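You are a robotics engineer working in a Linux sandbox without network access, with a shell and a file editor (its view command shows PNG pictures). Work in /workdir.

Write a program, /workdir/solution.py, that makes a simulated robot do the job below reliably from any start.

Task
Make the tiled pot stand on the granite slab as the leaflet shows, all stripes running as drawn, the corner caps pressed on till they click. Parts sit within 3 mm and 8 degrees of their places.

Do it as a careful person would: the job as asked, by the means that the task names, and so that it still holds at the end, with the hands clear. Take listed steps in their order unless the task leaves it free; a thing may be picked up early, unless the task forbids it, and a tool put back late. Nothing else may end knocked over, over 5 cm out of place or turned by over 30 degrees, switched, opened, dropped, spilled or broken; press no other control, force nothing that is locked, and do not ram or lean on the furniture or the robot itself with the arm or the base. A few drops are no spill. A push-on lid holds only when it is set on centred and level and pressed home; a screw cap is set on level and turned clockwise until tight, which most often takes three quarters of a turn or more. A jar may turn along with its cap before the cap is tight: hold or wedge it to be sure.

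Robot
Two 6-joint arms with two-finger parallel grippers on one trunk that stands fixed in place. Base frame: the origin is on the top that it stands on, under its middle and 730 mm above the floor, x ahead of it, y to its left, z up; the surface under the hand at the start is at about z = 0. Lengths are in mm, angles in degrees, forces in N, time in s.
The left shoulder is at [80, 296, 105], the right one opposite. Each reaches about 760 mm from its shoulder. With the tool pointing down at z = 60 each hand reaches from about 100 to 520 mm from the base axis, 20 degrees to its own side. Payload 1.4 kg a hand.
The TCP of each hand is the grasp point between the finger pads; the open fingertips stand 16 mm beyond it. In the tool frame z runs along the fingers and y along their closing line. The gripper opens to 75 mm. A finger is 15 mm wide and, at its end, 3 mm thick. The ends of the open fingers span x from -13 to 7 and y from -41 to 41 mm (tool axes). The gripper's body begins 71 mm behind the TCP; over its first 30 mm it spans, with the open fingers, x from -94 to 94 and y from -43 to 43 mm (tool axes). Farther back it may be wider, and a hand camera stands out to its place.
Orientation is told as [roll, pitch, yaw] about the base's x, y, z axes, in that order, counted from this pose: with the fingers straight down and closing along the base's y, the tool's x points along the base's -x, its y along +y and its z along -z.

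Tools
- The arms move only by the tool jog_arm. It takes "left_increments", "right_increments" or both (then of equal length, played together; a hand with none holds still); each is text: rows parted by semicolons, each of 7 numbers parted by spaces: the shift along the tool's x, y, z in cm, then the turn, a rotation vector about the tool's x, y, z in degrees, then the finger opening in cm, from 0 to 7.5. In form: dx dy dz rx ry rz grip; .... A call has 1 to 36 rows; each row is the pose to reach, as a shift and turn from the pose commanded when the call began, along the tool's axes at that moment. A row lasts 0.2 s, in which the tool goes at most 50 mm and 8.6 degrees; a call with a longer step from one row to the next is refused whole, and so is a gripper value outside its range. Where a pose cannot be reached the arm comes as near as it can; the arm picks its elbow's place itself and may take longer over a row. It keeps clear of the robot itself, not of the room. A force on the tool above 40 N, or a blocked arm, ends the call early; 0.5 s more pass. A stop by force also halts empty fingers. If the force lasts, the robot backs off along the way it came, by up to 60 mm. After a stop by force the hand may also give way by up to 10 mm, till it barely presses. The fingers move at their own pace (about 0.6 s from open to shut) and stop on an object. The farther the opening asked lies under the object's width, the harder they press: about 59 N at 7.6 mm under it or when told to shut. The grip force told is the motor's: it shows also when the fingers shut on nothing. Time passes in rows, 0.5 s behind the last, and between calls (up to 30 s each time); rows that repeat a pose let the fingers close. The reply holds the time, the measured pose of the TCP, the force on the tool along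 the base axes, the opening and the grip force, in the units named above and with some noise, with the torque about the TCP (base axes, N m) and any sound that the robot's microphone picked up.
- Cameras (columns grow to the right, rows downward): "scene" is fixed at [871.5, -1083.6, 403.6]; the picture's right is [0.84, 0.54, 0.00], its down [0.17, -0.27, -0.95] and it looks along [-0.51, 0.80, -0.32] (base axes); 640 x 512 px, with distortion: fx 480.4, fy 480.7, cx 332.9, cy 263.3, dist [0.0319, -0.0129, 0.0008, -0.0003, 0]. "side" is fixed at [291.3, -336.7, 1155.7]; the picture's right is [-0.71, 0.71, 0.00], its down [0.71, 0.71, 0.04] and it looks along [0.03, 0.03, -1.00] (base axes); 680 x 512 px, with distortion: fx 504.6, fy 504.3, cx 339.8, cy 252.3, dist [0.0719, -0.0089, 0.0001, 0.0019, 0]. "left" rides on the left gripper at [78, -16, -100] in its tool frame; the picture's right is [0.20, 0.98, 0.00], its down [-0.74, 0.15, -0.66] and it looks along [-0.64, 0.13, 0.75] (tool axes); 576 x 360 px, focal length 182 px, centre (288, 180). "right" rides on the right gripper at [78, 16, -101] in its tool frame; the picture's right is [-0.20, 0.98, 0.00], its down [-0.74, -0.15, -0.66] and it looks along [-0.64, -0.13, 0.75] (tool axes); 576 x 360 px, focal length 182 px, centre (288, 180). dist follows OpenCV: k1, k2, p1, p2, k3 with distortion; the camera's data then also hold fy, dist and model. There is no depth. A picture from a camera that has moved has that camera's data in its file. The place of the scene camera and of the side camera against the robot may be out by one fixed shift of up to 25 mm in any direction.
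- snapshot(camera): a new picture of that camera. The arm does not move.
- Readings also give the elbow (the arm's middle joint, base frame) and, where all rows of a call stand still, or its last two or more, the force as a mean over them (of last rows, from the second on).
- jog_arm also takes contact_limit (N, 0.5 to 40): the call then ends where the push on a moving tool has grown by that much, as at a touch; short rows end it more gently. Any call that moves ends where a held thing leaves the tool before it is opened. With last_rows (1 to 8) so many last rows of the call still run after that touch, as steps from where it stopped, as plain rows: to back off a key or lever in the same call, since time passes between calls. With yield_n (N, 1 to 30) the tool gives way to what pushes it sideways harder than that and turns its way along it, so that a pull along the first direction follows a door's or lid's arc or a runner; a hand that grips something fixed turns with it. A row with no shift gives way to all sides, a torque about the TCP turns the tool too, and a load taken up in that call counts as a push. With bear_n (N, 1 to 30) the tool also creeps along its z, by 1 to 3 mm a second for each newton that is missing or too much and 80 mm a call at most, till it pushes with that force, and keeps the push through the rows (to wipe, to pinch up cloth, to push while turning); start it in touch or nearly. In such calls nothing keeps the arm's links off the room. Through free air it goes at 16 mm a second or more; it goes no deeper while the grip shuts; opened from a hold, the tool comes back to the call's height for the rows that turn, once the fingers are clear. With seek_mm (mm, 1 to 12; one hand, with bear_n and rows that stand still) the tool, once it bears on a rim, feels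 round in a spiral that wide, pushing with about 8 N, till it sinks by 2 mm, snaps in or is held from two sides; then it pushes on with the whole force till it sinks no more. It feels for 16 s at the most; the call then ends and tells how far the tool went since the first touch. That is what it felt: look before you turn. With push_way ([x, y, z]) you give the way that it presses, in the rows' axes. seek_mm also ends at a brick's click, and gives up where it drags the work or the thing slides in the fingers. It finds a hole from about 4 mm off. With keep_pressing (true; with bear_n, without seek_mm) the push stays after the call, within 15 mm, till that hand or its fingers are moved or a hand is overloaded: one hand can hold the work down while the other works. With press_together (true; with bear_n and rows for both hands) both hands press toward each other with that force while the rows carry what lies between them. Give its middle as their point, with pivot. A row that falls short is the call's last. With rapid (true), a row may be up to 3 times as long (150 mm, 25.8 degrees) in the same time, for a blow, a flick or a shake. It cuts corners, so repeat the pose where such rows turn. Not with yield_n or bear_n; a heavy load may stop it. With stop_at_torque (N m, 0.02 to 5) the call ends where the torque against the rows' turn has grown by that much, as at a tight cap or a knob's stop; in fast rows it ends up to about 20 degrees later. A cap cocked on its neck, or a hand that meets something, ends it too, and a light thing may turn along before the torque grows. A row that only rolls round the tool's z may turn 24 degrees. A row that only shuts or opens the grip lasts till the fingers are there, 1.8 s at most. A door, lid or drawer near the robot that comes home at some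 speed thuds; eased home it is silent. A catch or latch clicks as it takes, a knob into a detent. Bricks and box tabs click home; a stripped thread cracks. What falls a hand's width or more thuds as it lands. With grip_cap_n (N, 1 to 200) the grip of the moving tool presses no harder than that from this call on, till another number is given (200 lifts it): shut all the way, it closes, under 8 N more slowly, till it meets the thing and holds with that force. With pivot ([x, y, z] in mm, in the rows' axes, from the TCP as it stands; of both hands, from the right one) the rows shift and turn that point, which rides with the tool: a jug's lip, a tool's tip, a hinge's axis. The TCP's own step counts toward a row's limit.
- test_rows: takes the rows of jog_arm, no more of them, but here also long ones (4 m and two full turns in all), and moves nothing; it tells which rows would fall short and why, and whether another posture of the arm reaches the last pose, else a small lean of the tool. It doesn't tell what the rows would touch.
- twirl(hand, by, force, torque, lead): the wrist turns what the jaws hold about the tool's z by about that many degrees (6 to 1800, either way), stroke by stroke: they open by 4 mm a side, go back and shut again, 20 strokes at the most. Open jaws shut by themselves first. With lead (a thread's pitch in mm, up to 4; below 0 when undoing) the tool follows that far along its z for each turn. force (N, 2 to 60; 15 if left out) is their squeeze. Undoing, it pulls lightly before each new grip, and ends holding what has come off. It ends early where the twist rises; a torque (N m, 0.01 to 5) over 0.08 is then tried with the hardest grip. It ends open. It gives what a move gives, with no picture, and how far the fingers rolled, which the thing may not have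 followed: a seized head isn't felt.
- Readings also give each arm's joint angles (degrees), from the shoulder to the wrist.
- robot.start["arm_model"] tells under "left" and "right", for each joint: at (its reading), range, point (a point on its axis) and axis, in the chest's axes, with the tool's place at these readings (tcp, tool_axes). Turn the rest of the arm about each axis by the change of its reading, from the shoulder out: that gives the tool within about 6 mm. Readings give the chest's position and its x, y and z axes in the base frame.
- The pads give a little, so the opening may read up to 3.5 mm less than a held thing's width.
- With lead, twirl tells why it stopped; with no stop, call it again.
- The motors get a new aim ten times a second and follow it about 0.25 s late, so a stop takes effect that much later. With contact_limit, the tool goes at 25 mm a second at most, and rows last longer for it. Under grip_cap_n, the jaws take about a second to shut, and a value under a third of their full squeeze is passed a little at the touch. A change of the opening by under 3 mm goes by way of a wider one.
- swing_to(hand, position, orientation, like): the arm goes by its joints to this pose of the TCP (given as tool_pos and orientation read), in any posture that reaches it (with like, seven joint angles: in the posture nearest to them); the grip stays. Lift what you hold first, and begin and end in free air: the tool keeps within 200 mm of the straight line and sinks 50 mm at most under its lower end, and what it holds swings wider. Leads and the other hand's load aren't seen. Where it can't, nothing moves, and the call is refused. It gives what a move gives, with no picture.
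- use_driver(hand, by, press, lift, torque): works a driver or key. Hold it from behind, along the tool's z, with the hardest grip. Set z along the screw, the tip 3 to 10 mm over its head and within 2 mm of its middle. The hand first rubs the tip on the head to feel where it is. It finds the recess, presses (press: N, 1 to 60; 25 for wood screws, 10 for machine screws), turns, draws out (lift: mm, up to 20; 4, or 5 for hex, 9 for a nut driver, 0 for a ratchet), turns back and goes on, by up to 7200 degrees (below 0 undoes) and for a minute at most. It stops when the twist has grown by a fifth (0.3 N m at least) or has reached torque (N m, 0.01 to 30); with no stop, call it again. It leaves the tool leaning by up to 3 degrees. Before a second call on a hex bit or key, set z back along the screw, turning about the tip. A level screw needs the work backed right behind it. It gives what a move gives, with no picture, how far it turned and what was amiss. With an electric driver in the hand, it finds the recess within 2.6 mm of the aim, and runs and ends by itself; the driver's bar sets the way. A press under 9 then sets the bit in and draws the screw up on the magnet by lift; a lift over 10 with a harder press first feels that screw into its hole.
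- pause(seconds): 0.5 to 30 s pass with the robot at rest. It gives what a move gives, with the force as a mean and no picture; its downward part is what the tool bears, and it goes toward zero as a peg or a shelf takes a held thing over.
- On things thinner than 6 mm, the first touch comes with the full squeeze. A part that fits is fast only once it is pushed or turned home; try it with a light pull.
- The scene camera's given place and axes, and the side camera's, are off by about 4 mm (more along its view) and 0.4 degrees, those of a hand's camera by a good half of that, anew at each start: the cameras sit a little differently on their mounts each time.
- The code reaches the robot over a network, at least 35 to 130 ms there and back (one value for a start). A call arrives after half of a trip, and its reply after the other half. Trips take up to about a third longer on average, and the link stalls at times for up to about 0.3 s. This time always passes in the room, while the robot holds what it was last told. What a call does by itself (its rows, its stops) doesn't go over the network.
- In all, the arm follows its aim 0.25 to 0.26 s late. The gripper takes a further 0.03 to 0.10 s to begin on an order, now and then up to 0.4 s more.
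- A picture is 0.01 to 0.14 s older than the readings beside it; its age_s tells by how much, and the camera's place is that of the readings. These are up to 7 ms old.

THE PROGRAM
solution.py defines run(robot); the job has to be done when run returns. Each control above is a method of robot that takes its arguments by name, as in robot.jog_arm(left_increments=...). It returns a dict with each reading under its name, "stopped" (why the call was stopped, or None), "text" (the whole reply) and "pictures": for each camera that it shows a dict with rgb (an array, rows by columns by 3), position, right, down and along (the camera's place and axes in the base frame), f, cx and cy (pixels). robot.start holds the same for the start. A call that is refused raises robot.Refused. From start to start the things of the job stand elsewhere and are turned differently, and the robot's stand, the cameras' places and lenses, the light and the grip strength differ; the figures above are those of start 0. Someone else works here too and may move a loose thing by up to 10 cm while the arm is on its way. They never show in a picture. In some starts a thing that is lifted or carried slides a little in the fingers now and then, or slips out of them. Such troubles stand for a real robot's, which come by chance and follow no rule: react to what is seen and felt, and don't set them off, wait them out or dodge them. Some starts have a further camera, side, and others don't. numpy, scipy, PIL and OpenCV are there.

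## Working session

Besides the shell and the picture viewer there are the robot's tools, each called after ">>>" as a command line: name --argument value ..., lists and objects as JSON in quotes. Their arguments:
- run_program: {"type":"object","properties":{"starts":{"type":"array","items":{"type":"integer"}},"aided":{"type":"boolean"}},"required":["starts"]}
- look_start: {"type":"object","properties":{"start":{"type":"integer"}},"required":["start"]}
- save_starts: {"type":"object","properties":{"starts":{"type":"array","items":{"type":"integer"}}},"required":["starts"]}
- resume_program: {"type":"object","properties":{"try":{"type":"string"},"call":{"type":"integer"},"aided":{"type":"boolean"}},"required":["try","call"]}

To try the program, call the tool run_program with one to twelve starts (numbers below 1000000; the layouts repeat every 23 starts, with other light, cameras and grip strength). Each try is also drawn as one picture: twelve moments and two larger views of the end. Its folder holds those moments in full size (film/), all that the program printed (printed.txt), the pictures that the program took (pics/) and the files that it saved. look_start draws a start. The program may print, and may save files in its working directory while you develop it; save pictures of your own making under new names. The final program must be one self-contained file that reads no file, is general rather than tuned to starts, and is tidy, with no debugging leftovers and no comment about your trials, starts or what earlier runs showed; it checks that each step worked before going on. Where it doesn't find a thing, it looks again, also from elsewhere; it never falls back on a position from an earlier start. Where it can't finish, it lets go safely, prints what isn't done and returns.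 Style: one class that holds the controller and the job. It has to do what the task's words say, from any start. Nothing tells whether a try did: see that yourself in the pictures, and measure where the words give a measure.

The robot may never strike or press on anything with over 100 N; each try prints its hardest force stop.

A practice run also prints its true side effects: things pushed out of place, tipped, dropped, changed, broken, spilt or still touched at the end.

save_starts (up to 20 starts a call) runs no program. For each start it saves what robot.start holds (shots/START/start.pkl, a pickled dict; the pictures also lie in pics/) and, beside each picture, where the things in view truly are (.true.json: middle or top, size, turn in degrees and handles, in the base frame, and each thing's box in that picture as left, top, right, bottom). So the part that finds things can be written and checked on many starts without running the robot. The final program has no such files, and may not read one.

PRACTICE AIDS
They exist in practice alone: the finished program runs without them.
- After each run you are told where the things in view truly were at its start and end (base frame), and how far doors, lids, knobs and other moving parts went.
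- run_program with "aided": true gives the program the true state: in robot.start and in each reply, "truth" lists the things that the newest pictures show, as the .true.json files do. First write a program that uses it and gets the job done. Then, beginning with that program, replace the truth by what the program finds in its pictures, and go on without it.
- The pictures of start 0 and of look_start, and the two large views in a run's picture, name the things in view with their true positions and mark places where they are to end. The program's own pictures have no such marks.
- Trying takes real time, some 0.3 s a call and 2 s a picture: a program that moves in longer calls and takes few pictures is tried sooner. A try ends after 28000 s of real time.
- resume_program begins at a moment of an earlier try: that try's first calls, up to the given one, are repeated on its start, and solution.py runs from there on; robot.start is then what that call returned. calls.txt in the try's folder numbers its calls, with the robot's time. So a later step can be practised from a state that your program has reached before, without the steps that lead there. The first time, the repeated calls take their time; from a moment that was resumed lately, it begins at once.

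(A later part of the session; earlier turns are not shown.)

```bash
cd /workdir/dev; cat src/b_vision.py src/c_errors.py
```

```text
def hand_mask(mount, opening):
    """1 where the camera sees past its own gripper."""
    mask = np.zeros(PICTURE, np.float32)
    mask[3:-3, 3:-3] = 1
    fingers = project(carry(inverse(mount), finger_corners(opening)))
    for finger in fingers:
        for section in range(len(FINGER) - 1):
            fill_hull(mask, finger[section:section + 2].reshape(-1, 2), 0)
    body = [(x, y, z) for x in (-92, 12) for y in (-45, 45) for z in (-62, -100)]
    fill_hull(mask, project(carry(inverse(mount), np.array(body, float))), 0)
    return cv2.erode(mask, np.ones((5, 5), np.uint8))


def finger_edges(opening):
    """The fingers' outline as their own camera sees it, in the tool frame."""
    edges = []
    for sign, finger in zip((1, -1), finger_corners(opening)):
        for start, end, dark in ((finger[0, 3], finger[1, 3], (0, -sign, 0)),
                                 (finger[1, 3], finger[2, 3], (0, -sign, 0)),
                                 (finger[0, 2], finger[0, 3], (0, 0, -1)),
                                 (finger[0, 2], finger[0, 0], (0, sign, 0)),
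                                 (finger[0, 0], finger[1, 0], (0, sign, 0))):
            trim = 0.2 * (end - start)
            edges.append(straight_edge(start + trim, end - trim, dark, spacing=2))
    return np.vstack(edges)


def quarters(eye):
    """The four quarter turns, each with the eye as it is seen from the turned frame."""
    return [(turn, turn[:3, :3].T @ eye) for turn in spin(2, np.arange(4) * 90.0)]


def slab_edges(eye, ribs=True):
    """The slab's rim and the sides of its ribs as they show to an eye in its frame."""
    edges = []
    for turn, (_, ahead, _) in quarters(eye):
        lines = [straight_edge((-94, SLAB_HALF, z), (94, SLAB_HALF, z), (0, 1, 0), channel, 5)
                 for z, channel in ([(SLAB_TOP, ANY), (SLAB_BOTTOM, ANY)] if ahead > SLAB_HALF
                                    else [(SLAB_TOP, LIGHT)])]
        for rib, cell in itertools.product((-1.5, -0.5, 0.5, 1.5), (-1, 0, 1)) if ribs else ():
            y = rib * PITCH + RIB_WIDTH / 2
            z = SLAB_TOP + (ahead < y) * RIB_HEIGHT
            lines.append(straight_edge((cell * PITCH - 18, y, z), (cell * PITCH + 18, y, z),
                                       (0, -1, 0), LIGHT, 6))
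        edges.append(moved_edges(turn, np.vstack(lines)))
    return np.vstack(edges)


def part_edges(kind, eye):
    """A part's outline and stripes as they show to an eye in its frame."""
    if kind == "cap":
        radius, toward = HALF[kind][0], np.arctan2(eye[1], eye[0])
        half = np.linspace(-1.35, 1.35, 14)
        sides = [straight_edge(radius * way + (0, 0, 2), radius * way + (0, 0, THICKNESS - 2),
                               way, BRASS, 2)
                 for way in np.outer((1, -1), (-np.sin(toward), np.cos(toward), 0))]
        return np.vstack([round_edge((0, 0, THICKNESS), radius, toward + np.pi + half, 1, BRASS),
                          round_edge((0, 0, THICKNESS), radius, toward + half, 1, ANY),
                          round_edge((0, 0, 0), radius, toward + half, 1, BRASS), *sides])
    edges, bands = [], BANDS.get(kind, ())
    for index, (turn, (_, ahead, _)) in enumerate(quarters(eye)):
        along, out = HALF[kind][::-1] if index % 2 else HALF[kind]
        lines = [straight_edge((2 - along, out, z), (along - 2, out, z), (0, 1, 0), ANY,
                               1.5 if along < 10 else 3)
                 for z in ((THICKNESS, 0) if ahead > out else (THICKNESS,))]
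        for (limit, inner), (_, outer) in zip(bands, bands[1:]):
            if abs(inner - outer) > 0.25 and (kind == "centre" or index % 2 == 0):
                half = (limit if kind == "centre" else along) - 2
                lines.append(straight_edge((-half, limit, THICKNESS), (half, limit, THICKNESS),
                                           (0, np.sign(inner - outer), 0), LIGHT, 4))
        if kind == "strip" and index % 2 == 0:
            lines.append(round_edge((DOWEL, 0, THICKNESS), HOLE_RADIUS, np.arange(12) * np.pi / 6,
                                    -1, ANY))
        edges.append(moved_edges(turn, np.vstack(lines)))
    return np.vstack(edges)


def unhidden(eye, edges, parts):
    """Which edge samples none of these parts hides or crowds."""
    seen = np.ones(len(edges), bool)
    for part in parts:
        seen &= ~hidden(eye, edges[:, :3], part.pose, half_size(part.kind) + 1)
    return seen


def top_view(view, height, scale, span):
    """The picture laid out on a level plane round the camera.

    Returns the image, where it is valid, and the plane's point at its first pixel.
    """
    corner = view.camera[:2, 3] - span
    steps = np.arange(0, 2 * span, scale)
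    x, y = np.meshgrid(corner[0] + steps, corner[1] + steps)
    pixels = project(carry(inverse(view.camera), np.stack([x, y, 0 * x + height], axis=-1)))
    return sample(view.image, pixels), sample(view.clear, pixels) > 0.99, corner


def best_matches(image, patterns, floor, spacing, most):
    """Peaks of the correlation with any (pattern, mask), as (score, column, row, index)."""
    size = len(patterns[0][0])
    scores = np.nan_to_num([cv2.matchTemplate(image, pattern, cv2.TM_CCOEFF_NORMED, mask=mask)
                            for pattern, mask in patterns], posinf=0, neginf=0)
    score = scores.max(axis=0)
    peaks = (score >= cv2.dilate(score, np.ones((spacing, spacing), np.uint8))) & (score > floor)
    found = [(score[row, column], column + size / 2 - 0.5, row + size / 2 - 0.5,
              scores[:, row, column].argmax()) for row, column in zip(*np.nonzero(peaks))]
    return sorted(found, reverse=True)[:most]


def turned_grid(half, scale, yaw):
    """x and y, in a turned frame, of the pixels of a square pattern."""
    steps = np.arange(-half, half + 0.01, scale, dtype=np.float32)
    x, y = np.meshgrid(steps, steps)
    cosine, sine = np.float32(np.cos(np.radians(yaw))), np.float32(np.sin(np.radians(yaw)))
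    return x * cosine + y * sine, y * cosine - x * sine


def fit_slab(view, guess, placed, spread, reaches=(5, 3, 2, 1.5), skip=None):
    """Refines the slab's world pose by its own edges and those of the parts placed on it."""
    eye = (inverse(guess) @ view.camera)[:3, 3]
    groups = [(None, slab_edges(eye))] + [
        (part, moved_edges(part.pose, part_edges(part.kind, carry(inverse(part.pose), eye[None])[0])))
        for part in placed if part is not skip]
    blockers = list(placed)
    if view.held is not None:
        blockers.append(Record(kind=view.held.kind, pose=inverse(guess) @ view.tool @ view.held.pose))
    edges = np.vstack([edges[unhidden(eye, edges, [part for part in blockers if part is not owner])]
                       for owner, edges in groups])
    return fit_pose(view, inverse(view.camera) @ guess, edges, spread, reaches)


def find_slab(view, placed=(), yaws=np.arange(0, 90, 7.5)):
    """Finds the slab anywhere in a picture, from a rough place of the camera."""
    scale = 5.0
    top, valid, corner = top_view(view, SLAB_TOP, scale, 620)
    grey = top.mean(axis=2)
    grey[~valid] = np.median(grey[valid])
    patterns = []
    for yaw in yaws:
        x, y = turned_grid(150, scale, yaw)
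        points = np.stack([x, y, 0 * x + SLAB_TOP + 1], axis=-1)
        bright = np.maximum(np.abs(x), np.abs(y)) < SLAB_HALF
        for part in placed:
            if part.kind == "strip":
                bright &= box_distance(points, part.pose, half_size("strip")) > 0
        patterns.append((np.float32(bright), None))
    fits, spread = [], (30, 30, 25, 4, 4, 10)
    for _, column, row, index in best_matches(grey, patterns, 0.4, 15, 3):
        guess = flat(*(corner + scale * np.array([column, row])), yaws[index])
        pose = inverse(view.camera) @ guess
        rim = fit_pose(view, pose, slab_edges(inverse(pose)[:3, 3], ribs=False), spread,
                       (14, 10, 6, 4))
        fits += [fit_slab(view, start, placed, spread, (8, 6, 4, 3, 2, 1.5))
                 for start in (guess, view.camera @ rim.pose)]
    fits = [fit for fit in fits if fit.count > 130 and fit.share > (0.65 if placed else 0.8)
            and lean(view.camera @ fit.pose) < 10]
    return max(fits, key=lambda fit: fit.count, default=None)


def find_leaflet(views, slab):
    """The leaflet's frame, from its bright foot of known width on the dark table."""
    scale, yaws = 5.0, np.arange(-70, 70.1, 2.0)
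    x, y = np.meshgrid(np.arange(0, 1100, scale), np.arange(-850, 850, scale))
    ground = np.stack([x, y, 0 * x], axis=-1)
    weight = np.full(x.shape, 1e-3)
    total = 0.5 * weight
    for view in views:
        seen = carry(inverse(view.camera), ground)
        pixels = project(seen)
        near = (sample(view.clear, pixels) > 0.99) * (300 / length(seen)) ** 4
        shade = sample(view.image, pixels).mean(axis=2) / view.table
        total += near * np.clip(2 * (shade - 1.25), 0, 1)
        weight += near
    bright = np.float32(total / weight)
    bright[box_distance(ground, slab, np.full(3, SLAB_HALF + 10)) <= 0] = 0
    scores = []
    for yaw in yaws:
        depth, side = turned_grid(340, scale, yaw)
        side = np.abs(side) - LEAFLET_HALF
        areas = ((1, (side < 0) & (depth > 0) & (depth < 35)),
                 (-1, (side < 60) & (depth < 0) & (depth > -35)),
                 (-0.4, (side > 0) & (side < 40) & (depth > 0) & (depth < 25)),
                 (-0.6, (side > 20) & (side < 100) & (depth > 0) & (depth < 120)))
        kernel = sum(sign * area / area.sum() for sign, area in areas)
        scores.append(cv2.filter2D(bright, -1, np.float32(kernel)))
    far = np.maximum(length(ground - slab[:3, 3]) - 350, 0)
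    scores = (np.array(scores) - far / 1500) * (x > 250)
    index, row, column = np.unravel_index(scores.argmax(), scores.shape)
    debug("leaflet", x[row, column], y[row, column], yaws[index], float(scores.max()), float((scores * (np.hypot(x - x[row, column], y - y[row, column]) > 150)).max()))  #dbg
    return flat(x[row, column], y[row, column], yaws[index]) if scores.max() > 0.3 else None


@lru_cache(None)
def appearance(kind, yaw, scale, blur):
    """A part on the table as seen from above, with each pixel's distance outside it."""
    half = np.ceil((1.2 * max(HALF[kind]) + 7) / scale) * scale
    x, y = np.abs(turned_grid(half, scale / 2, yaw))
    out = (np.hypot(x, y) - HALF[kind][0] if kind == "cap"
           else np.maximum(x - HALF[kind][0], y - HALF[kind][1]))
    image = np.float32(out < 0)
    if kind in BANDS:
        limits, shades = np.transpose(BANDS[kind] + ((np.inf, TABLE_SHADE),))
        across = np.where((out > 0) | (kind == "centre"), np.maximum(x, y), y)
        image = np.float32(shades[np.searchsorted(limits, across)])
    return cv2.GaussianBlur(image, (0, 0), 2 * blur / scale)[::2, ::2].copy(), out[::2, ::2]


def stand_out(view, kind, colours):
    """The colour feature in which a kind of part differs most from the table."""
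    red, green, blue = np.moveaxis(colours / view.tint / view.table, -1, 0)
    if kind == "cap":
        return np.float32(np.clip((red + green) / 2 - 1.4 * blue, 0, 0.6))
    if kind == "strip":
        return np.float32(np.clip((red - blue) / (red + blue + 0.3), 0, 0.25))
    return np.float32(np.minimum((red + green + blue) / 3, 5))


def resemblance(view, kind, pose, whole=0.5):
    """How well the picture shows a part of this kind at a pose in the camera's frame, 0 to 1."""
    blur = round(max(1, 1.1 * length(pose[:3, 3]) / FOCUS))
    pattern, out = appearance(kind, 0, 1.5, blur)
    steps = 1.5 * (np.arange(len(out)) - len(out) // 2)
    x, y = np.meshgrid(steps, steps)
    upper, lower = (project(carry(pose, np.stack([x, y, 0 * x + z], axis=-1)))
                    for z in (THICKNESS, 0))
    colours, clear = sample(view.image, upper), sample(view.clear, upper) > 0.99
    inside, ring = clear & (out < -2), clear & (out > 3) & (out < 9)
    if inside.sum() < whole * np.sum(out < -2) or not ring.any():
        return 0.0
    value = stand_out(view, kind, colours)
    red, green, blue = colours[inside].mean(axis=0) / view.tint / view.table
    view.colour = (float((red - blue) / (red + blue)), float(green))  #dbg
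    low, high, dark, bright = COLOURS[kind]
    if not (low < (red - blue) / (red + blue + 1e-6) < high and dark < green < bright):
        return 0.0
    if kind in BANDS:
        return np.corrcoef(value[inside] + 1e-6 * x[inside], pattern[inside])[0, 1]
    limit = max(np.median(value[inside]) / 2, 0.2 if kind == "cap" else 0.03)
    beside = np.minimum(value, stand_out(view, kind, sample(view.image, lower))) < limit
    ends = [beside[ring & (sign * x > HALF[kind][0])] for sign in (1, -1)]
    free = min(np.mean(zone) if len(zone) else 1 - whole / 2 for zone in [beside[ring]] + ends)
    return np.mean(value[inside] > limit) * min(1, 0.3 + free)


def fit_part(view, kind, guess, spread, reaches=(5, 3, 2, 1.5), others=(), whole=0.5):
    """Refines a part's world pose; the result tells how well the picture bears it out."""
    eye = (inverse(guess) @ view.camera)[:3, 3]
    edges = part_edges(kind, eye)
    edges = edges[unhidden(view.camera[:3, 3], moved_edges(guess, edges), others)]
    fit = fit_pose(view, inverse(view.camera) @ guess, edges, spread, reaches)
    return Record(kind=kind, pose=view.camera @ fit.pose, share=fit.share, count=fit.count,
                  likeness=resemblance(view, kind, fit.pose, whole),
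                  sharpness=FOCUS / length(fit.pose[:3, 3]))


def find_parts(view, height=0.0, span=400):
    """All parts that a picture shows lying flat at the given height."""
    found = []
    for kinds, scale, step in ((TILES, 2.5, 10), (("cap",), 2.5, 180), (("strip",), 3.5, 4)):
        top, valid, corner = top_view(view, height + THICKNESS, scale, span)
        image = stand_out(view, kinds[0], top)
        image[~valid] = kinds is TILES
        image += 0.02 * np.random.default_rng(0).standard_normal(image.shape, np.float32)
        choices = [(kind, yaw) for kind in kinds
                   for yaw in range(0, 90 if kind == "centre" else 180, step)]
        patterns = [(pattern, np.float32(out < 12) if kind == "strip" else None)
                    for kind, yaw in choices for pattern, out in [appearance(kind, yaw, scale, 2)]]
        for _, column, row, index in best_matches(image, patterns, 0.5, int(25 / scale), 30):
            kind, yaw = choices[index]
            guess = flat(*(corner + scale * np.array([column, row])), yaw, height)
            if kind in ("grey", "cream"):
                trials = [(kind, guess @ spin(2, turn)) for kind in TILES[1:] for turn in (0, 90)]
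                kind, guess = max(trials, key=lambda trial: resemblance(
                    view, trial[0], inverse(view.camera) @ trial[1]))
            part = fit_part(view, kind, guess, (6, 6, 1.5, 0.3, 0.3, 6), (4, 2.5, 1.5), whole=0.85)
            part.colour = getattr(view, "colour", None)  #dbg
            if part.likeness > 0.72 and part.share > 0.45:
                found.append(part)
    return found


def sharpness(arm, postures, points):
    """Pixels to the mm with which each posture's camera would show each point."""
    cameras = tool_pose(arm, postures) @ arm.mount
    seen = carry(inverse(cameras), points)
    distance = length(seen)
    rise = np.maximum(cameras[:, 2, 3:] - points[:, 2], 0) / distance
    clear = sample(hand_mask(arm.mount, arm.opening), project(seen)) > 0.99
    return clear * FOCUS * np.sqrt(rise) / distance


class Unfinished(Exception):
    """The job cannot go on."""
```

```bash
cd /workdir/dev; cat src/d_motion.py src/e_look.py
```

```text
# ---------------------------------------------------------------------------- the job
class PotStandBuilder:
    """Sees through the hand cameras, steers both arms by their joints and does the job."""

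    def __init__(self, robot):
        self.robot = robot
        self.arms = [Record(name=name, side=side, finger_mount=camera_mount(side), grip=OPEN,
                            lag=np.array([FRICTION, FRICTION]), held=None, sights=[], rest=FOLDED)
                     for name, side in SIDES.items()]
        self.read(robot.start)
        for arm in self.arms:
            set_model(arm, MODEL)
            arm.command = arm.q.copy()
        self.slab = self.leaflet = None
        self.slab_places, self.misfit = [], 0.0
        self.lookouts = lookout_postures()
        self.parts, self.placed = [], []          # loose in the world's frame, in the slab's
        self.slots = [Record(kind=kind, pose=spin(2, turn) @ flat(*place, SLAB_TOP), failures=0)
                      for kind, place in QUARTER.items()
                      for turn in range(0, 1 if kind == "centre" else 360, 90)]
        x, y = np.meshgrid(np.arange(-120.0, 860, 30), np.arange(-990.0, 991, 30))
        self.ground = np.c_[x.ravel(), y.ravel(), np.full(x.size, THICKNESS)]
        self.seen = np.zeros(len(self.ground))
        self.active, self.failed_picks = None, []

    # ------------------------------------------------------------------------ moving
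    def other(self, arm):
        return self.arms[arm is self.arms[0]]

    def read(self, reply):
        for arm in self.arms:
            tool = shift(*reply[arm.name + "_tool_pos"])
            tool[:3, :3] = Rotation.from_euler(
                "xyz", reply[arm.name + "_orientation"], degrees=True).as_matrix()
            arm.q = solve_joints(arm.side, inverse(shoulder(arm.side)) @ tool @ spin(1, 180))
            arm.opening = reply[arm.name + "_gripper_width"]
            arm.force = np.array(reply[arm.name + "_ft_force"])
        return reply

    def swing(self, arm, q):
        """Commands an absolute posture, so that the command is known exactly afterwards."""
        tool = shoulder(arm.side) @ links(arm.side, q)[3] @ spin(1, 180)
        turn = Rotation.from_matrix(tool[:3, :3]).as_euler("xyz", degrees=True)
        try:
            reply = self.read(self.robot.swing_to(
                hand=arm.name, position=tool[:3, 3].tolist(), orientation=turn.tolist()))
        except self.robot.Refused:
            arm.command = arm.q.copy()
        else:
            arm.command = arm.q.copy() if reply["stopped"] else q.copy()

    def play(self, arm, postures, **options):
        """Commands one posture a row; returns the last reply, which tells of any stop."""
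        for first in range(0, len(postures), 36):
            batch = postures[first:first + 36]
            steps = to_vector(inverse(links(arm.side, arm.command)[3]) @ links(arm.side, batch)[3])
            rows = np.c_[steps[:, :3] / 10, steps[:, 3:], np.full(len(steps), arm.grip / 10)]
            text = ";".join(" ".join(f"{value:.4f}" for value in row) for row in rows)
            reply = self.read(self.robot.jog_arm(**{arm.name + "_increments": text}, **options))
            arm.command = arm.q.copy() if reply["stopped"] else batch[-1].copy()
            if reply["stopped"]:
                debug("stopped", arm.name, reply["stopped"])  #dbg
                break
        return reply

    def clearance(self, arm, q, grip=None, held=None, other_q=None):
        """How far an arm in these postures stays from table, trunk, leaflet and other arm."""
        centres, radii = arm_balls(arm, q)
        floor = (centres[..., 2] - radii).min(axis=-1)
        tips = finger_corners(arm.grip if grip is None else grip).reshape(-1, 3)
        if held is not None:
            tips = np.vstack([tips, carry(held.pose, outline(held.kind))])
        centres = np.concatenate([centres, carry(tool_pose(arm, q), tips)], axis=-2)
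        radii = np.r_[radii, np.zeros(len(tips))]
        others, sizes = arm_balls(self.other(arm), self.other(arm).q if other_q is None else other_q)
        others, sizes = np.vstack([others, TRUNK[:, :3]]), np.r_[sizes, TRUNK[:, 3]]
        outer = len(BALLS[0]) + 2
        gaps = length(centres[..., outer:, None, :] - others) - radii[outer:, None] - sizes
        room = np.minimum(floor, gaps.min(axis=(-1, -2)))
        if self.leaflet is not None:
            room = np.minimum(room, (leaflet_distance(centres, self.leaflet) - radii).min(axis=-1))
        return room

    def lowest(self, arm, q):
        """Height of the lowest point of the fingers and of what they hold."""
        tips = finger_corners(arm.grip).reshape(-1, 3)
        if arm.held is not None:
            tips = np.vstack([tips, carry(arm.held.pose, outline(arm.held.kind))])
        return carry(tool_pose(arm, q), tips)[..., 2].min(axis=-1)

    def route(self, arm, goal, margin=20):
        """A free joint path to the goal, drawn in and raised as far as needed, or None."""
        ends = np.array([arm.command, goal])
        margin = min(margin, self.clearance(arm, ends, held=arm.held).min() - 2)
        floor = min(CARRY_HEIGHT - 8, self.lowest(arm, ends).min() - 2)
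        ends = to_polar(ends)
        for radius, rise, upright in itertools.product((600, 340, 270, 205), (0, 35, 80), (0, 1)):
            via = ends.copy()
            via[:, 1] = np.minimum(via[:, 1], radius)
            if upright:
                via[:, 2:5] = to_polar(FOLDED)[2:5] - (50, 0, 0)
            via[:, 2] += rise
            path = from_polar(between([ends[0], *via, ends[1]], 24))
            if (joint_room(path).min() > 0 and self.lowest(arm, path).min() >= floor
                    and self.clearance(arm, path, held=arm.held).min() >= margin):
                return path
        return None

    def follow(self, arm, path, step=36):
        """Runs along a joint path; tells whether the arm got to its end."""
        reply = self.play(arm, paced(arm.side, path, step, 7.5))
        miss = to_vector(inverse(tool_pose(arm, arm.q)) @ tool_pose(arm, arm.command))
        if reply["stopped"] or length(miss[:3]) > 20 or length(miss[3:]) > 4:
            debug("follow short", arm.q - path[-1])  #dbg
            self.swing(arm, arm.q)
            return False
        return True

    def travel(self, arm, goal, margin=20):
        path = self.route(arm, goal, margin)
        return path is not None and self.follow(arm, path)

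    def straight(self, arm, pose, step=12):
        """Moves the tool along a line, as far as its joints allow."""
        start = tool_pose(arm, arm.command)
        move = to_vector(inverse(start) @ pose)
        path = joints_for(arm, np.array([start @ from_vector(part * move)
                                         for part in np.linspace(0, 1, 16)]))
        path = path[np.cumprod(joint_room(path) > 0, dtype=bool)]
        return len(path) > 1 and self.follow(arm, path, step)

    def rise(self, arm, height=CARRY_HEIGHT):
        """Lifts straight up till the lowest point of hand and load is at that height."""
        lift = height - self.lowest(arm, arm.q)
        return lift < 1 or self.straight(arm, shift(z=lift) @ tool_pose(arm, arm.q))

    def descend(self, arm, pose, height, push=0.0):
        """Comes down on a pose with every joint sliding a known way, so that its lag is known.

        The run-up lies height above the pose; the command ends push below it.
        """
        heights = np.r_[np.linspace(height, 0, int(height / 3) + 2), -push]
        path = joints_for(arm, np.array([shift(z=z) @ pose for z in heights]))
        if joint_room(path).min() < -1.5:
            return False
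        way = np.where(path[-2] < path[0] - 0.05, -1, 1)
        back = (way < 0).astype(int), np.arange(6)
        lag, run_up = way * arm.lag[back], way * np.clip(1.0 - np.abs(path[-2] - path[0]), 0.3, 1)
        lead = paced(arm.side, between([arm.command, path[0] - run_up - lag]), 12, 5)
        rows = np.vstack([lead, path[0] - run_up + lag, path[0] - run_up / 2 + lag, path + lag])
        if self.play(arm, rows)["stopped"]:
            return False
        debug("descend", way * (path[-2] - arm.q))  #dbg
        if not push:
            arm.lag[back] = np.clip(arm.lag[back] + 0.6 * way * (path[-2] - arm.q), -0.5, 1.5)
        return True

    def set_grip(self, arm, opening):
        arm.grip = float(np.clip(opening, 0, OPEN))
        self.play(arm, np.array([arm.command] * 2))

    # ------------------------------------------------------------------------ looking
    def look(self, arm):
        picture = self.robot.snapshot(camera=arm.name)["pictures"][arm.name]
        told = shift(*picture["position"])
        axes = np.transpose([picture[axis] for axis in ("right", "down", "along")])
        told[:3, :3] = Rotation.from_matrix(axes).as_matrix()
        arm.q = solve_joints(arm.side, inverse(shoulder(arm.side)) @ told
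                             @ inverse(camera_mount(arm.side)))
        view = Record(arm=arm, q=arm.q.copy(), other_q=self.other(arm).q.copy(),
                      held=arm.held, opening=arm.opening, image=picture["rgb"].astype(np.float32))
        view.call = _DBG.n  #dbg
        self.situate(view)
        return view

    def situate(self, view):
        """Works out from the arm's model where a picture was taken, and the table's shade."""
        view.tool = tool_pose(view.arm, view.q)
        view.camera = view.tool @ view.arm.mount
        view.clear = hand_mask(view.arm.mount, view.opening)
        top, valid, _ = top_view(view, 0, 8.0, 280)
        grey = top[valid].mean(axis=1)
        dark = top[valid][grey <= np.percentile(grey, 60)]
        view.table = float(np.median(dark.mean(axis=1)))
        view.tint = dark.mean(axis=0) / dark.mean()

    def in_sight(self, view, points):
        """Which points a view shows, past the arms, the mast and the leaflet."""
        eye = view.camera[:3, 3]
        seen = sample(view.clear, project(carry(inverse(view.camera), points))) > 0.99
        own, own_sizes = arm_balls(view.arm, view.q)
        others, sizes = arm_balls(self.other(view.arm), view.other_q)
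        gripper = len(BALLS[3])
        centres = np.vstack([own[:-gripper], others, TRUNK[:, :3]])
        radii = np.r_[own_sizes[:-gripper], sizes, TRUNK[:, 3]]
        seen &= (segment_distance(centres[:, None], eye, points) > radii[:, None] - 8).all(axis=0)
        if self.leaflet is not None:
            rays = eye + np.linspace(0.05, 1, 20)[:, None, None] * (points - eye)
            seen &= leaflet_distance(rays, self.leaflet).min(axis=0) > 0
        return seen

    def visit(self, arm, worth, margin=20):
        """Goes to the most worthwhile lookout that it can reach and takes a picture there."""
        order = np.argsort(-worth)[:150]
        order = order[worth[order] > 0]
        for index in order[self.clearance(arm, self.lookouts[order]) > margin][:12]:
            if self.travel(arm, self.lookouts[index], margin):
                return self.look(arm)
        return None

    # ------------------------------------------------------------------------ calibrating
    def note_slab(self, view):
        """Takes a view of the bare slab as a measurement for the arm's model."""
        fit = find_slab(view)
        if fit is None:
            return
        seen = view.camera @ fit.pose
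        place = np.r_[seen[:2, 3], heading(seen)]
        self.slab_places = self.slab_places or [place]
        quarter = 90 * round((self.slab_places[-1][2] - place[2]) / 90)
        axes = np.kron(np.eye(2), spin(2, quarter)[:3, :3])
        spread = axes.T @ inverse(fit.information) @ axes
        spread += np.diag(np.square([0.8, 0.8, 0.8, 0.13, 0.13, 0.13]))
        sight = Record(q=view.q, pose=fit.pose @ spin(2, quarter), place=len(self.slab_places) - 1,
                       weight=inverse(np.linalg.cholesky(spread)))
        view.arm.sights.append(sight)
        misfit, places, models = self.misfit, self.slab_places, [arm.model for arm in self.arms]
        self.adjust_models()
        if self.misfit > misfit + 22:                  # the slab has been moved
            debug("slab moved", self.misfit - misfit)  #dbg
            self.slab_places = places + [place + (0, 0, quarter)]
            sight.place += 1
            for arm, model in zip(self.arms, models):
                set_model(arm, model)
            self.adjust_models()

    def adjust_models(self):
        """Fits both arms' models and the slab's places to all views of the slab."""
        def misses(arm, model, places):
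            set_model(arm, model)
            found = [(model - MODEL) / MODEL_SPREAD]
            if arm.sights:
                q, poses, weights, index = (np.array([getattr(sight, key) for sight in arm.sights])
                                            for key in ("q", "pose", "weight", "place"))
                slabs = np.array([flat(*place) for place in places.reshape(-1, 3)])[index]
                miss = to_vector(inverse(tool_pose(arm, q) @ arm.mount @ poses) @ slabs)
                found += list(np.einsum("nij,nj->ni", weights, miss))
            return np.concatenate(found)

        def all_misses(values):
            *models, places = np.split(values, (len(MODEL), 2 * len(MODEL)))
            return np.concatenate([misses(arm, model, places)
                                   for arm, model in zip(self.arms, models)])

        values = np.concatenate([arm.model for arm in self.arms] + self.slab_places)
        for _ in range(2):
            miss = all_misses(values)
            slope = np.transpose([(all_misses(values + step) - miss) / 0.01
                                  for step in 0.01 * np.eye(len(values))])
            change = np.zeros(len(values))
            for _ in range(6):
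                weighted = slope.T / np.sqrt(1 + ((miss + slope @ change) / 2) ** 2)
                change = -np.linalg.solve(weighted @ slope + 1e-6 * np.eye(len(values)),
                                          weighted @ miss)
            values = values + change
        self.misfit = np.sum(8 * (np.sqrt(1 + (all_misses(values) / 2) ** 2) - 1))
        self.slab_places = list(values[2 * len(MODEL):].reshape(-1, 3))
        self.slab = flat(*self.slab_places[-1])
        debug("models", len(self.arms[0].sights), len(self.arms[1].sights), float(self.misfit))  #dbg

    def fit_fingers(self, arm, views):
        """Finds where the camera truly sits from the dark fingers in its pictures."""
        image = np.percentile([view.image for view in views], 88, axis=0).astype(np.float32)
        still = Record(image=image, clear=np.ones(PICTURE, np.float32))
        fit = fit_pose(still, inverse(camera_mount(arm.side)), finger_edges(views[-1].opening),
                       (5, 5, 5, 0.01, 0.01, 0.01), (10, 8, 5, 3, 2))
        debug("fingers", fit.share, (inverse(fit.pose) - camera_mount(arm.side))[:3, 3])  #dbg
        if fit.share > 0.6:
            arm.finger_mount = inverse(fit.pose)
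            set_model(arm, arm.model)

    def fold(self, arm):
        """Draws an arm in and up where it stands, then turns it inward."""
        corners = [arm.command, np.r_[arm.command[0], FOLDED[1:5], arm.command[5]],
                   np.r_[FOLDED[:5], -110]]
        self.follow(arm, from_polar(between(to_polar(np.array(corners)))))

    def look_round(self):
        """The first pictures, from folded postures that need no knowledge of the room."""
        views = []
        for arm in self.arms:
            self.fold(arm)
        for azimuth in (35, 15, 50):
            for arm in self.arms:
                for roll in (-110, -55, 0, 55, 110):
                    self.follow(arm, between([arm.command, np.r_[azimuth, FOLDED[1:5], roll]]))
                    views.append(self.look(arm))
                self.fit_fingers(arm, views[-5:])
                for view in views[-5:]:
                    self.situate(view)
                    self.note_slab(view)
            if self.slab is not None:
                for view in views:
                    self.situate(view)
                self.leaflet = find_leaflet(views, self.slab)
                if self.leaflet is not None:
                    return views
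        raise Unfinished("the slab or the leaflet is not to be seen")

    def park(self, arm):
        """Folds an arm to where it is least in the other's way."""
        postures = np.array([np.r_[azimuth, FOLDED[1:]] for azimuth in range(-135, 61, 15)])
        hands = tool_pose(arm, postures)[:, :2, 3]
        away = (np.minimum(length(hands - self.slab[:2, 3]), 450)
                + np.minimum(length(hands - (250, 0)), 450) - 0.2 * np.abs(postures[:, 0]))
        order = np.argsort(-away)
        for index in order[self.clearance(arm, postures[order]) > 40]:
            if np.abs(arm.command - postures[index]).max() < 1 or self.travel(arm, postures[index]):
                arm.rest = postures[index]
                return

    def calibrate(self, arm):
        """Views the slab from unlike postures, which shows how the arm truly stands."""
        points = carry(self.slab, np.array([(x, y, SLAB_TOP) for x in (-90, -30, 30, 90)
                                            for y in (-90, -30, 30, 90)]))
        scale = np.array([40, 35, 40, 25, 20, 70])
        views = []
        while len(views) < 14 and len(arm.sights) < 9 + (len(views) < 6) * 99:
            sharp = sharpness(arm, self.lookouts, points)
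            tried = [sight.q for sight in arm.sights] + [view.q for view in views] + [FOLDED]
            novelty = length((self.lookouts[:, None] - tried) / scale).min(axis=1)
            worth = (sharp > 0).mean(axis=1) ** 2 * np.minimum(sharp.mean(axis=1), 0.7) * novelty
            view = self.visit(arm, worth, 50 if len(arm.sights) < 3 else 35)
            if view is None:
                break
            views.append(view)
            self.note_slab(view)
        return views

    def survey(self):
        """Finds slab and leaflet, calibrates both arms and notes the parts seen meanwhile."""
        views = self.look_round()
        for arm in sorted(self.arms, key=lambda arm: -len(arm.sights)):
            self.park(self.other(arm))
            views += self.calibrate(arm)
        for view in views:
            self.situate(view)
        leaflet = find_leaflet(views, self.slab)
        self.leaflet = self.leaflet if leaflet is None else leaflet
        for view in views:
            self.note_parts(view)

    # ------------------------------------------------------------------------ finding parts
    def slab_gap(self, points):
        return box_distance(points, self.slab, np.array([SLAB_HALF, SLAB_HALF, PIN_TOP / 2]))

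    def note_parts(self, view, span=400):
        """Adds the loose parts that a picture shows to the known ones."""
        shown = self.in_sight(view, self.ground) & (
            np.abs(self.ground - view.camera[:3, 3])[:, :2].max(axis=1) < span - 60)
        self.seen = np.maximum(self.seen, shown * sharpness(view.arm, view.q[None], self.ground)[0])
        for part in find_parts(view, span=span):
            corners = carry(part.pose, 0.7 * outline(part.kind) + (0, 0, THICKNESS))
            if self.in_sight(view, corners).mean() < 0.6 or self.slab_gap(corners).min() < 0:
                continue
            if view.held and length((view.tool @ view.held.pose - part.pose)[:2, 3]) < 25:
                continue
            rivals = [known for known in self.parts if overlap(known, part)]
            if all(part.sharpness > min(0.85 * known.sharpness, 0.7) for known in rivals):
                self.parts = [known for known in self.parts if not overlap(known, part)] + [part]

    def loose(self, kind):
        return [part for part in self.parts if part.kind == kind]

    def search(self, kind, near=None):
        """Looks over the parts of the table not yet seen well, till it knows such a part."""
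        centre = self.slab[:3, 3] if near is None else near
        reach = np.min([length(self.ground - arm.base[:3, 3]) for arm in self.arms], axis=0)
        free = (leaflet_distance(self.ground, self.leaflet) > 5) & (self.slab_gap(self.ground) > 0)
        weight = free * (reach < 800) / (1 + (length(self.ground - centre) / 330) ** 4)
        wanted = sum(slot.kind == kind for slot in self.slots) if near is None else 1
        known = 0 if near is None else len(self.loose(kind))
        active = self.arms[0]
        for _ in range(14):
            if len(self.loose(kind)) >= known + wanted:
                return
            cells = np.flatnonzero(weight * (0.45 - self.seen) > 0.002)
            if not len(cells):
                return
            points = self.ground[cells]
            sharp = [np.minimum(sharpness(arm, self.lookouts, points), 0.45) for arm in self.arms]
            gains = [(np.maximum(one - np.maximum(self.seen[cells], 0.2), 0) @ weight[cells])
                     * (1.3 if arm is active else 1) for arm, one in zip(self.arms, sharp)]
            index = int(np.argmax([gain.max() for gain in gains]))
            active = self.arms[index]
            self.park(self.other(active))
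            view = self.visit(active, gains[index])
            if view is None:
                weight[cells] *= np.where(sharp[index][gains[index].argmax()] > 0.2, 0.3, 1)
                continue
            self.note_parts(view)
            weight *= np.where(sharpness(active, view.q[None], self.ground)[0] > 0.3, 0.4, 1)
            debug("search", kind, active.name, float(gains[index].max()), len(self.parts))  #dbg
```

```bash
cd /workdir/dev; cat src/f_plan.py src/g_work.py harness.py off.py t15.py t14.py; ls /workdir /workdir/runs
```

```text
    # ------------------------------------------------------------------------ planning
    def elbow_room(self, arm, q, grip, ignore=None):
        """How far fingers and gripper stay from the slab and the loose parts."""
        tools = tool_pose(arm, q)
        centres, radii = arm_balls(arm, q)
        points = np.concatenate([carry(tools, finger_skin(grip)), centres], axis=-2)
        radii = np.r_[np.zeros(points.shape[-2] - len(radii)), radii + 3]
        gaps = [box_distance(points, part.pose, half_size(part.kind))
                for part in self.parts if part is not ignore]
        return (np.min(gaps + [self.slab_gap(points)], axis=0) - radii).min(axis=-1)

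    def strain(self, arm, tools):
        """Postures for tool poses, and how awkward each is to reach and to lift from."""
        q = joints_for(arm, tools)
        lifted = joints_for(arm, shift(z=CARRY_HEIGHT - 8) @ tools)
        room = np.minimum(joint_room(q), joint_room(lifted))
        stretch = length(tools[..., :2, 3] - arm.base[:2, 3]) / 450
        return q, np.where(room > 2, 8 / np.maximum(room, 2) + stretch ** 2, np.inf)

    def pick_costs(self, arm, part):
        """What each of the part's grasps costs where it lies; infinite where it is barred."""
        poses, costs = grasps(part.kind)
        q, strain = self.strain(arm, part.pose @ poses)
        costs, able = costs + strain, np.isfinite(strain)
        if able.any():
            grip = width(part.kind) + 7
            room = self.clearance(arm, q[able], grip, other_q=self.other(arm).rest)
            near = self.elbow_room(arm, q[able], grip, part)
            costs[able] += np.where((room > 2) & (near > 1),
                                    20 / np.maximum(room, 2) + 6 / np.maximum(near, 1), np.inf)
        return costs

    def slot_costs(self, arm, kind, poses):
        """For each grasp the cost of its best free slot, with that slot and the part's turn."""
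        slots = [slot for slot in self.slots if slot.kind == kind]
        turns = symmetries(kind)
        places = np.array([slot.pose @ turns for slot in slots]).reshape(-1, 4, 4)
        q, costs = self.strain(arm, self.slab @ places[:, None] @ poses)
        costs += 1.5 * np.repeat([slot.failures for slot in slots], len(turns))[:, None]
        costs[:, (-poses[:, 2, 2] < np.cos(np.radians(35))) | (np.abs(poses[:, 0, 3]) > 45)] = np.inf
        if kind == "grey":
            costs += 2 * np.abs(poses[:, 1, 1])      # the fingers have more room along the stripes
        able = np.isfinite(costs)
        if able.any():
            room = self.clearance(arm, q[able], width(kind), other_q=self.other(arm).rest)
            costs[able] += np.where(room > 8, 40 / np.maximum(room, 8), np.inf)
        best = costs.argmin(axis=0)
        return costs.min(axis=0), [(slots[index // len(turns)], places[index]) for index in best]

    def free_spot(self, arm, kind, grasp):
        """The best free place on the table to set a part down for the next grasp, or None."""
        middle = self.ground[(self.seen > 0.3) & (self.ground[:, 0] > 100)] * (1, 1, 0)
        yaws = np.arange(0, 360, 30)
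        spots = np.array([flat(x, y, yaw) for x, y, _ in middle for yaw in yaws])
        q, costs = self.strain(arm, spots @ grasp)
        spots, q, costs = (one[np.isfinite(costs)] for one in (spots, q, costs))
        gap = self.table_room(kind, spots)
        spots, q, costs = (one[gap > 12] for one in (spots, q, costs + 60 / np.maximum(gap, 12)))
        onward = 30 + length(spots[:, :3, 3] - self.slab[:3, 3]) / 30
        poses, own = grasps(kind)
        for taker in self.arms:
            ending = own + self.slot_costs(taker, kind, poses)[0]
            chosen = np.argsort(ending)[:54 if kind == "cap" else 12]
            for index in chosen[np.isfinite(ending[chosen])]:
                onward = np.minimum(onward, ending[index] + self.strain(taker, spots @ poses[index])[1])
        for index in np.argsort(costs + onward)[:200]:
            if (self.clearance(arm, q[index], width(kind), other_q=self.other(arm).rest) > 5
                    and self.elbow_room(arm, q[index], width(kind) + 14) > 3):
                return spots[index], costs[index] + onward[index]
        return None, np.inf

    def table_room(self, kind, spots):
        """How far a part at these spots would lie from everything else."""
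        points = carry(spots, outline(kind) + (0, 0, THICKNESS / 2))
        gaps = [box_distance(points, part.pose, half_size(part.kind)) for part in self.parts]
        gaps += [length(points[..., :2] - foot) - 120 for foot in np.unique(TRUNK[:, :2], axis=0)]
        gaps += [self.slab_gap(points) - 5, leaflet_distance(points, self.leaflet) - 30]
        return np.minimum(np.min(gaps, axis=(0, -1)), 40)

    def choose_pick(self, kind):
        """The best (arm, part, grasp): straight to a slot if it can be, else by the table."""
        poses, options = grasps(kind)[0], []
        for arm in self.arms:
            ending = self.slot_costs(arm, kind, poses)[0]
            for part in self.loose(kind):
                costs = self.pick_costs(arm, part) + (arm is not self.active)
                costs += np.where(np.isfinite(ending), ending, 50)
                for tried, tool in self.failed_picks:
                    apart = to_vector(inverse(tool) @ part.pose @ poses) / (25, 25, 25, 9, 9, 25)
                    costs += 25 * (tried is arm) * (length(apart) < 1)
                options += [(costs[index], arm, part, poses[index], np.isfinite(ending[index]))
                            for index in np.argsort(costs)[:4] if np.isfinite(costs[index])]
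        for cost, arm, part, grasp, direct in sorted(options, key=lambda option: option[0])[:10]:
            if direct or self.free_spot(arm, kind, grasp)[0] is not None:
                debug("choose", kind, arm.name, part.pose[:2, 3], "tilt", float(180 - lean(grasp)), float(cost))  #dbg
                return arm, part, grasp
        return None

    # ------------------------------------------------------------------------ picking
    def sight_part(self, view, part, slack):
        """Measures a known part anew in a close view; forgets it if it is not there."""
        spread = (slack, slack, 1 + slack / 4, 0.4, 0.4, 0.01 if part.kind == "cap" else slack)
        found = fit_part(view, part.kind, part.pose, spread, (slack + 2, 4, 2.5, 1.5))
        debug("part", part.kind, to_vector(inverse(part.pose) @ found.pose), found.share, float(found.likeness))  #dbg
        if found.likeness > 0.65 and found.share > 0.4:
            part.pose, part.sharpness = found.pose, found.sharpness
            return True
        self.parts = [known for known in self.parts if known is not part]
        self.note_parts(view)
        return False

    def sight_held(self, view):
        """Measures how the part lies between the fingers; tells whether it is there."""
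        held = view.arm.held
        spread = (4, 0.7, 3, 0.8, 6, 0.8) if abs(held.pose[1, 1]) > 0.7 else (0.7, 4, 3, 6, 0.8, 0.8)
        found = fit_part(view, held.kind, view.tool @ held.pose, spread, (6, 4, 2.5, 1.5))
        pose = inverse(view.tool) @ found.pose
        debug("held", to_vector(inverse(held.pose) @ pose), "y", float(pose[1, 3]), found.share, float(found.likeness))  #dbg
        held.pose = pose
        return found.share > 0.4

    def pick(self, arm, part, grasp):
        """Takes a loose part up; tells whether it is in the hand."""
        self.park(self.other(arm))
        self.active = arm
        q = joints_for(arm, part.pose @ grasp)
        arm.grip = next(width(part.kind) + extra for extra in (18, 12, 7) if extra == 7
                        or self.elbow_room(arm, q, width(part.kind) + extra, part) > 4)
        if not self.travel(arm, joints_for(arm, shift(z=CARRY_HEIGHT - 8) @ part.pose @ grasp)):
            self.failed_picks.append((arm, part.pose @ grasp))
            return False
        for attempt in range(5):
            view = self.look(arm)
            if not self.sight_part(view, part, 2 if attempt else 6):
                self.rise(arm)
                return False
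            miss = to_vector(inverse(part.pose) @ view.tool @ inverse(grasp))
            debug("pick miss", miss)  #dbg
            if length(miss[:2]) < 2.5 and abs(miss[2]) < 1.2:
                break
            self.descend(arm, part.pose @ grasp, 12)
        self.set_grip(arm, width(part.kind) - 7)
        debug("closed", arm.opening)  #dbg
        self.parts = [known for known in self.parts if known is not part]
        arm.held = Record(kind=part.kind, pose=inverse(tool_pose(arm, arm.q)) @ part.pose)
        if part.kind == "cap":
            arm.held.pose = arm.held.pose @ spin(2, heading(grasp @ spin(1, 180)))
        self.rise(arm)
        return self.sight_held(self.look(arm))

    # ------------------------------------------------------------------------ placing
    def sight_slab(self, view, guess, slack):
        fit = fit_slab(view, guess, self.placed, (slack, slack, 1 + slack / 3, 0.4, 0.4, slack / 3),
                       (slack + 1, 3, 2, 1.5))
        debug("slab", to_vector(inverse(guess) @ view.camera @ fit.pose), fit.count, fit.share)  #dbg
        return view.camera @ fit.pose if fit.count > 60 and fit.share > 0.55 else None

    def insert(self, arm, slot, place):
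        held = arm.held
        barrier = RIB_HEIGHT if held.kind in TILES else PIN_TOP - SLAB_TOP
        slab = self.slab

        def tool(height):
            return slab @ shift(z=height) @ place @ inverse(held.pose)

        def measure(slack):
            nonlocal slab
            view = self.look(arm)
            self.sight_held(view)
            found = self.sight_slab(view, slab, slack)
            if found is None:
                found = view.camera @ find_slab(view, self.placed, heading(slab) + np.arange(-20, 21, 5)).pose
                self.slab = levelled(found, 0)
            slab = found
            miss = to_vector(inverse(slab @ place) @ view.tool @ held.pose)
            debug("MISS", miss, arm.force)  #dbg
            return miss

        self.travel(arm, joints_for(arm, tool(CARRY_HEIGHT - SLAB_TOP)))
        measure(6)
        for attempt in range(4):
            for _ in range(2):
                self.descend(arm, tool(barrier + 3), 8)
                miss = measure(2)
                if length(miss[:2]) < 0.5:
                    break
            self.descend(arm, tool(0), barrier + 8, push=5)
            miss = measure(2)
            if miss[2] < (5 if held.kind == "cap" else 1.5):
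                break
        if held.kind == "cap":
            for push in range(10, 90, 10):
                lead = paced(arm.side, between([arm.command, joints_for(arm, tool(-push))]), 4, 3)
                reply = self.play(arm, lead)
                debug("push", push, to_vector(inverse(tool(0)) @ tool_pose(arm, arm.q)), arm.force, reply.get("sound"), reply["text"][-150:] if "click" in reply["text"] else "")  #dbg
                if "click" in reply["text"] or reply["stopped"]:
                    break
            self.play(arm, paced(arm.side, between([arm.command, joints_for(arm, tool(-2))]), 8, 3))
            measure(2)
        self.set_grip(arm, width(held.kind) + (2 if held.kind == "cream" else 5))
        debug("opened", arm.opening)  #dbg
        arm.held = None
        self.rise(arm)
        view = self.look(arm)
        slab = self.sight_slab(view, slab, 2)
        found = fit_part(view, held.kind, slab @ place, (2, 2, 3, 3, 3, 3))
        debug("PLACED", held.kind, to_vector(inverse(slab @ place) @ found.pose), found.share, float(found.likeness))  #dbg
        self.placed.append(Record(kind=held.kind, pose=place))
        self.slots = [other for other in self.slots if other is not slot]

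    def set_down(self, arm):
        held = arm.held
        spot, cost = self.free_spot(arm, held.kind, inverse(held.pose))
        debug("spot", spot[:2, 3], float(cost))  #dbg
        tool = spot @ inverse(held.pose)
        self.travel(arm, joints_for(arm, shift(z=CARRY_HEIGHT) @ tool))
        self.descend(arm, tool, 12, push=3)
        self.set_grip(arm, width(held.kind) + 12)
        self.parts.append(Record(kind=held.kind, pose=levelled(tool_pose(arm, arm.q) @ held.pose, 0), sharpness=0.5))
        arm.held = None
        self.rise(arm)

    def work(self):
        if self.slab is None:
            self.survey()
        for kind in STEPS:
            for _ in range(12):
                if not any(slot.kind == kind for slot in self.slots):
                    break
                keep(self, _DBG.n)  #dbg
                self.search(kind)
                choice = self.choose_pick(kind)
                if choice is None:
                    debug("no choice", kind)  #dbg
                    break
                arm = choice[0]
                if self.pick(*choice):
                    costs, places = self.slot_costs(arm, kind, inverse(arm.held.pose)[None])
                    if np.isfinite(costs[0]):
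                        self.insert(arm, *places[0])
                    else:
                        self.set_down(arm)
                elif arm.held:
                    arm.held = None

# ======================= dev harness
import pickle as _pk, time as _time, traceback as _tb, os as _os
np.set_printoptions(precision=2, suppress=True, linewidth=200)
_DBG = Record(n=0, file=None, log=[], clock=0)
def debug(*a):
    line = f"[{_DBG.n}] " + " ".join(f"{x:.2f}" if isinstance(x, float) else str(x) for x in a)
    if _DBG.file: _DBG.file.write(line + "\n"); _DBG.file.flush()
    else: print(line)
class Logged:
    def __init__(s, robot):
        s.r = robot; s.Refused = robot.Refused; s.start = robot.start; s.f = open('log.pk', 'wb')
        _DBG.file = open('debug.txt', 'w'); s.put('start', {}, robot.start)
    def put(s, n, k, r):
        if isinstance(r, dict):
            r = dict(r); r['pictures'] = {c: {a: (cv2.imencode('.png', b)[1] if a == 'rgb' else b) for a, b in p.items()} for c, p in r.get('pictures', {}).items()}
        _pk.dump((n, k, r), s.f); s.f.flush()
    def __getattr__(s, n):
        def f(**k):
            _DBG.n += 1
            try: r = getattr(s.r, n)(**k)
            except s.Refused as e:
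                s.put(n, k, str(e)); debug('refused', n, str(e)[:200]); raise
            s.put(n, k, r); return r
        return f
def keep(job, name):
    if _DBG.file: _pk.dump({k: v for k, v in job.__dict__.items() if k != 'robot'}, open(f'state_{name}.pk', 'wb'))
def main(job): job.work()
def run(robot):
    job = PotStandBuilder(Logged(robot)); t = _time.process_time()
    try: main(job)
    except Exception: print(_tb.format_exc()[-700:]); debug(_tb.format_exc())
    keep(job, 'end'); debug('cpu', _time.process_time() - t)
# offline helpers: from off import *
import glob,pickle,sys,os,time
exec(''.join(open(f).read() for f in sorted(glob.glob('/workdir/dev/src/*.py')))+open('/workdir/dev/harness.py').read())
from mont import mont,save,truth
def rundir(t): return sorted(glob.glob(f'/workdir/runs/{t}') or glob.glob(f'/workdir/runs/*_start{t}'))[-1]
def readlog(d,decode=True):
    L=[];f=open(d+'/log.pk','rb')
    while True:
        try: n,k,r=pickle.load(f)
        except Exception: break
        if isinstance(r,dict) and decode:
            for p in r['pictures'].values(): p['rgb']=cv2.imdecode(p['rgb'],1)
        L.append((n,k,r))
    return L
class End(BaseException): pass
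class Replay:
    class Refused(Exception): pass
    def __init__(s,d,until=10**9): s.L=readlog(d,False);s.start=s.L[0][2];s.i=0;s.until=until
    def __getattr__(s,n):
        def f(**k):
            s.i+=1;_DBG.n=s.i
            if s.i>=len(s.L) or s.i>s.until: raise End
            m,kk,r=s.L[s.i]
            if m!=n: print('diverged',s.i,m,n);raise End
            if isinstance(r,str): raise s.Refused(r)
            r=dict(r);r['pictures']={c:dict(p,rgb=cv2.imdecode(p['rgb'],1)) for c,p in r['pictures'].items()}
            return r
        return f
def campose(p):
    T=shift(*p['position']);T[:3,:3]=Rotation.from_matrix(np.array([p['right'],p['down'],p['along']]).T).as_matrix();return T
def dots(im,px,c,s=1):
    for u in px.reshape(-1,2):
        x,y=np.round((u+.5)*s-.5).astype(int)
        if 0<=x<im.shape[1] and 0<=y<im.shape[0]: im[y,x]=c
def state(d,name='end'):
    j=PotStandBuilder.__new__(PotStandBuilder);j.__dict__.update(pickle.load(open(f'{d}/state_{name}.pk','rb')));return j
import re
KN={'brass corner cap':'cap','walnut edge strip':'strip','brown centre tile':'centre','grey striped tile':'grey','cream striped tile':'cream','granite slab':'slab'}
def world_truth(s,j):
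    T=truth(s%23);S=[t for t in T if 'slab' in t['name']][0];A=flat(*S['centre'][:2],S['yaw'])
    A=A@spin(2,90*round((heading(j.slab)-heading(A))/90));M=j.slab@inverse(A)
    return [(KN[t['name']],M@flat(*t['centre'][:2],t['yaw'])) for t in T if t['name'] in KN and 'slab' not in t['name']]
def thaw(j,v):
    v.image=v.image.astype(np.float32);j.situate(v);return v
def pic(L,i): 
    p=list(L[i][2]['pictures'].values())[0]['rgb'];return p if p.ndim==3 else cv2.imdecode(p,1)
def zoom(L,calls,box=(215,110,365,230),s=2.5,cols=3,f='a.png'):
    ims=[]
    for i in calls:
        im=cv2.resize(pic(L,i)[box[1]:box[3],box[0]:box[2]],None,fx=s,fy=s,interpolation=cv2.INTER_CUBIC);cv2.putText(im,str(i),(2,14),0,.5,(0,255,0));ims.append(im)
    save(f,mont(ims,cols))
def views_of(d,calls=None,j=None):
    """re-creates views from a log; yields (i, name, reply or view)"""
    R=Replay(d);j=j or PotStandBuilder(R);j.robot=R;j.read(R.start)
    for i,(n,k,r) in enumerate(R.L):
        if i==0 or isinstance(r,str): continue
        if n=='snapshot':
            if k['camera'] in SIDES and (calls is None or i in calls): R.i=i-1;yield j,i,j.look(j.arms[k['camera']=='right'])
        elif 'clock' in r: j.read(r)
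from off import *
D=pickle.load(open('close.pkl','rb'));ims=[]
for k in STEPS:
    sel=sorted([d for d in D if d[2]==k],key=lambda d:length(d[5][:3,3]))
    for d in sel[:9:3]+sel[-1:]:
        c=project(carry(d[5],np.array([[0,0,5.]])))[0];h=int({'cap':20,'strip':60}.get(k,42)*FOCUS/d[5][2,3]);s=220/(2*h)
        M=np.array([[s,0,110-s*c[0]],[0,s,110-s*c[1]]]);im=cv2.warpAffine(d[3],M,(220,220),flags=cv2.INTER_CUBIC)
        im=np.uint8(255*(im/255)**.7)
        dots(im,project(carry(d[5],part_edges(k,inverse(d[5])[:3,3])[:,:3]))*s+M[:,2],(0,255,0));ims.append(im)
save('a.png',mont([ims[4*(i%5)+i//5] for i in range(20)],5))
from off import *
import off;off.debug=lambda *a:0
D=[]
for t in ('008_start2','008_start17','007_start0','007_start13','007_start11'):
    d=rundir(t);txt=open(d+'/debug.txt').read();m=re.search(r'\[(\d+)\] choose',txt);n=int(m[1]) if m else 99
    V=[]
    for j,i,v in views_of(d,range(n+1)): V.append(v)
    for a in j.arms: j.fit_fingers(a,[v for v in V if v.arm is a][:5])
    for v in V: j.situate(v);j.note_slab(v)
    print(t,round(j.misfit),[len(a.sights) for a in j.arms],j.arms[0].model[12:],j.arms[1].model[18:])
    j.robot=None;pickle.dump(j.__dict__,open(d+'/state_recal.pk','wb'))
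    picks=[int(x) for x in re.findall(r'\[(\d+)\] part ',txt)]
    V=[v for v in V if v.camera[2,3]<230]+[v for _,i,v in views_of(d,picks,j)]
    for v in V:
        j.situate(v)
        for p in find_parts(v,span=200):
            if p.sharpness>.7 and p.likeness>.8 and j.slab_gap(p.pose[None,:3,3])[0]>15: D.append((t,v.call,p.kind,np.uint8(v.image),v.clear>0,inverse(v.camera)@p.pose,v.camera,v.table,v.tint))
pickle.dump(D,open('close.pkl','wb'));print({k:sum(d[2]==k for d in D) for k in STEPS})
/workdir:
__pycache__
dev
pics
runs
shots
solution.py
start0

/workdir/runs:
003_start2
004_start25
004_start7
004_start9
005_start9
006_start0
006_start1
006_start12
006_start15
006_start19
006_start3
007_start0
007_start11
007_start13
007_start19
008_start17
008_start2
```

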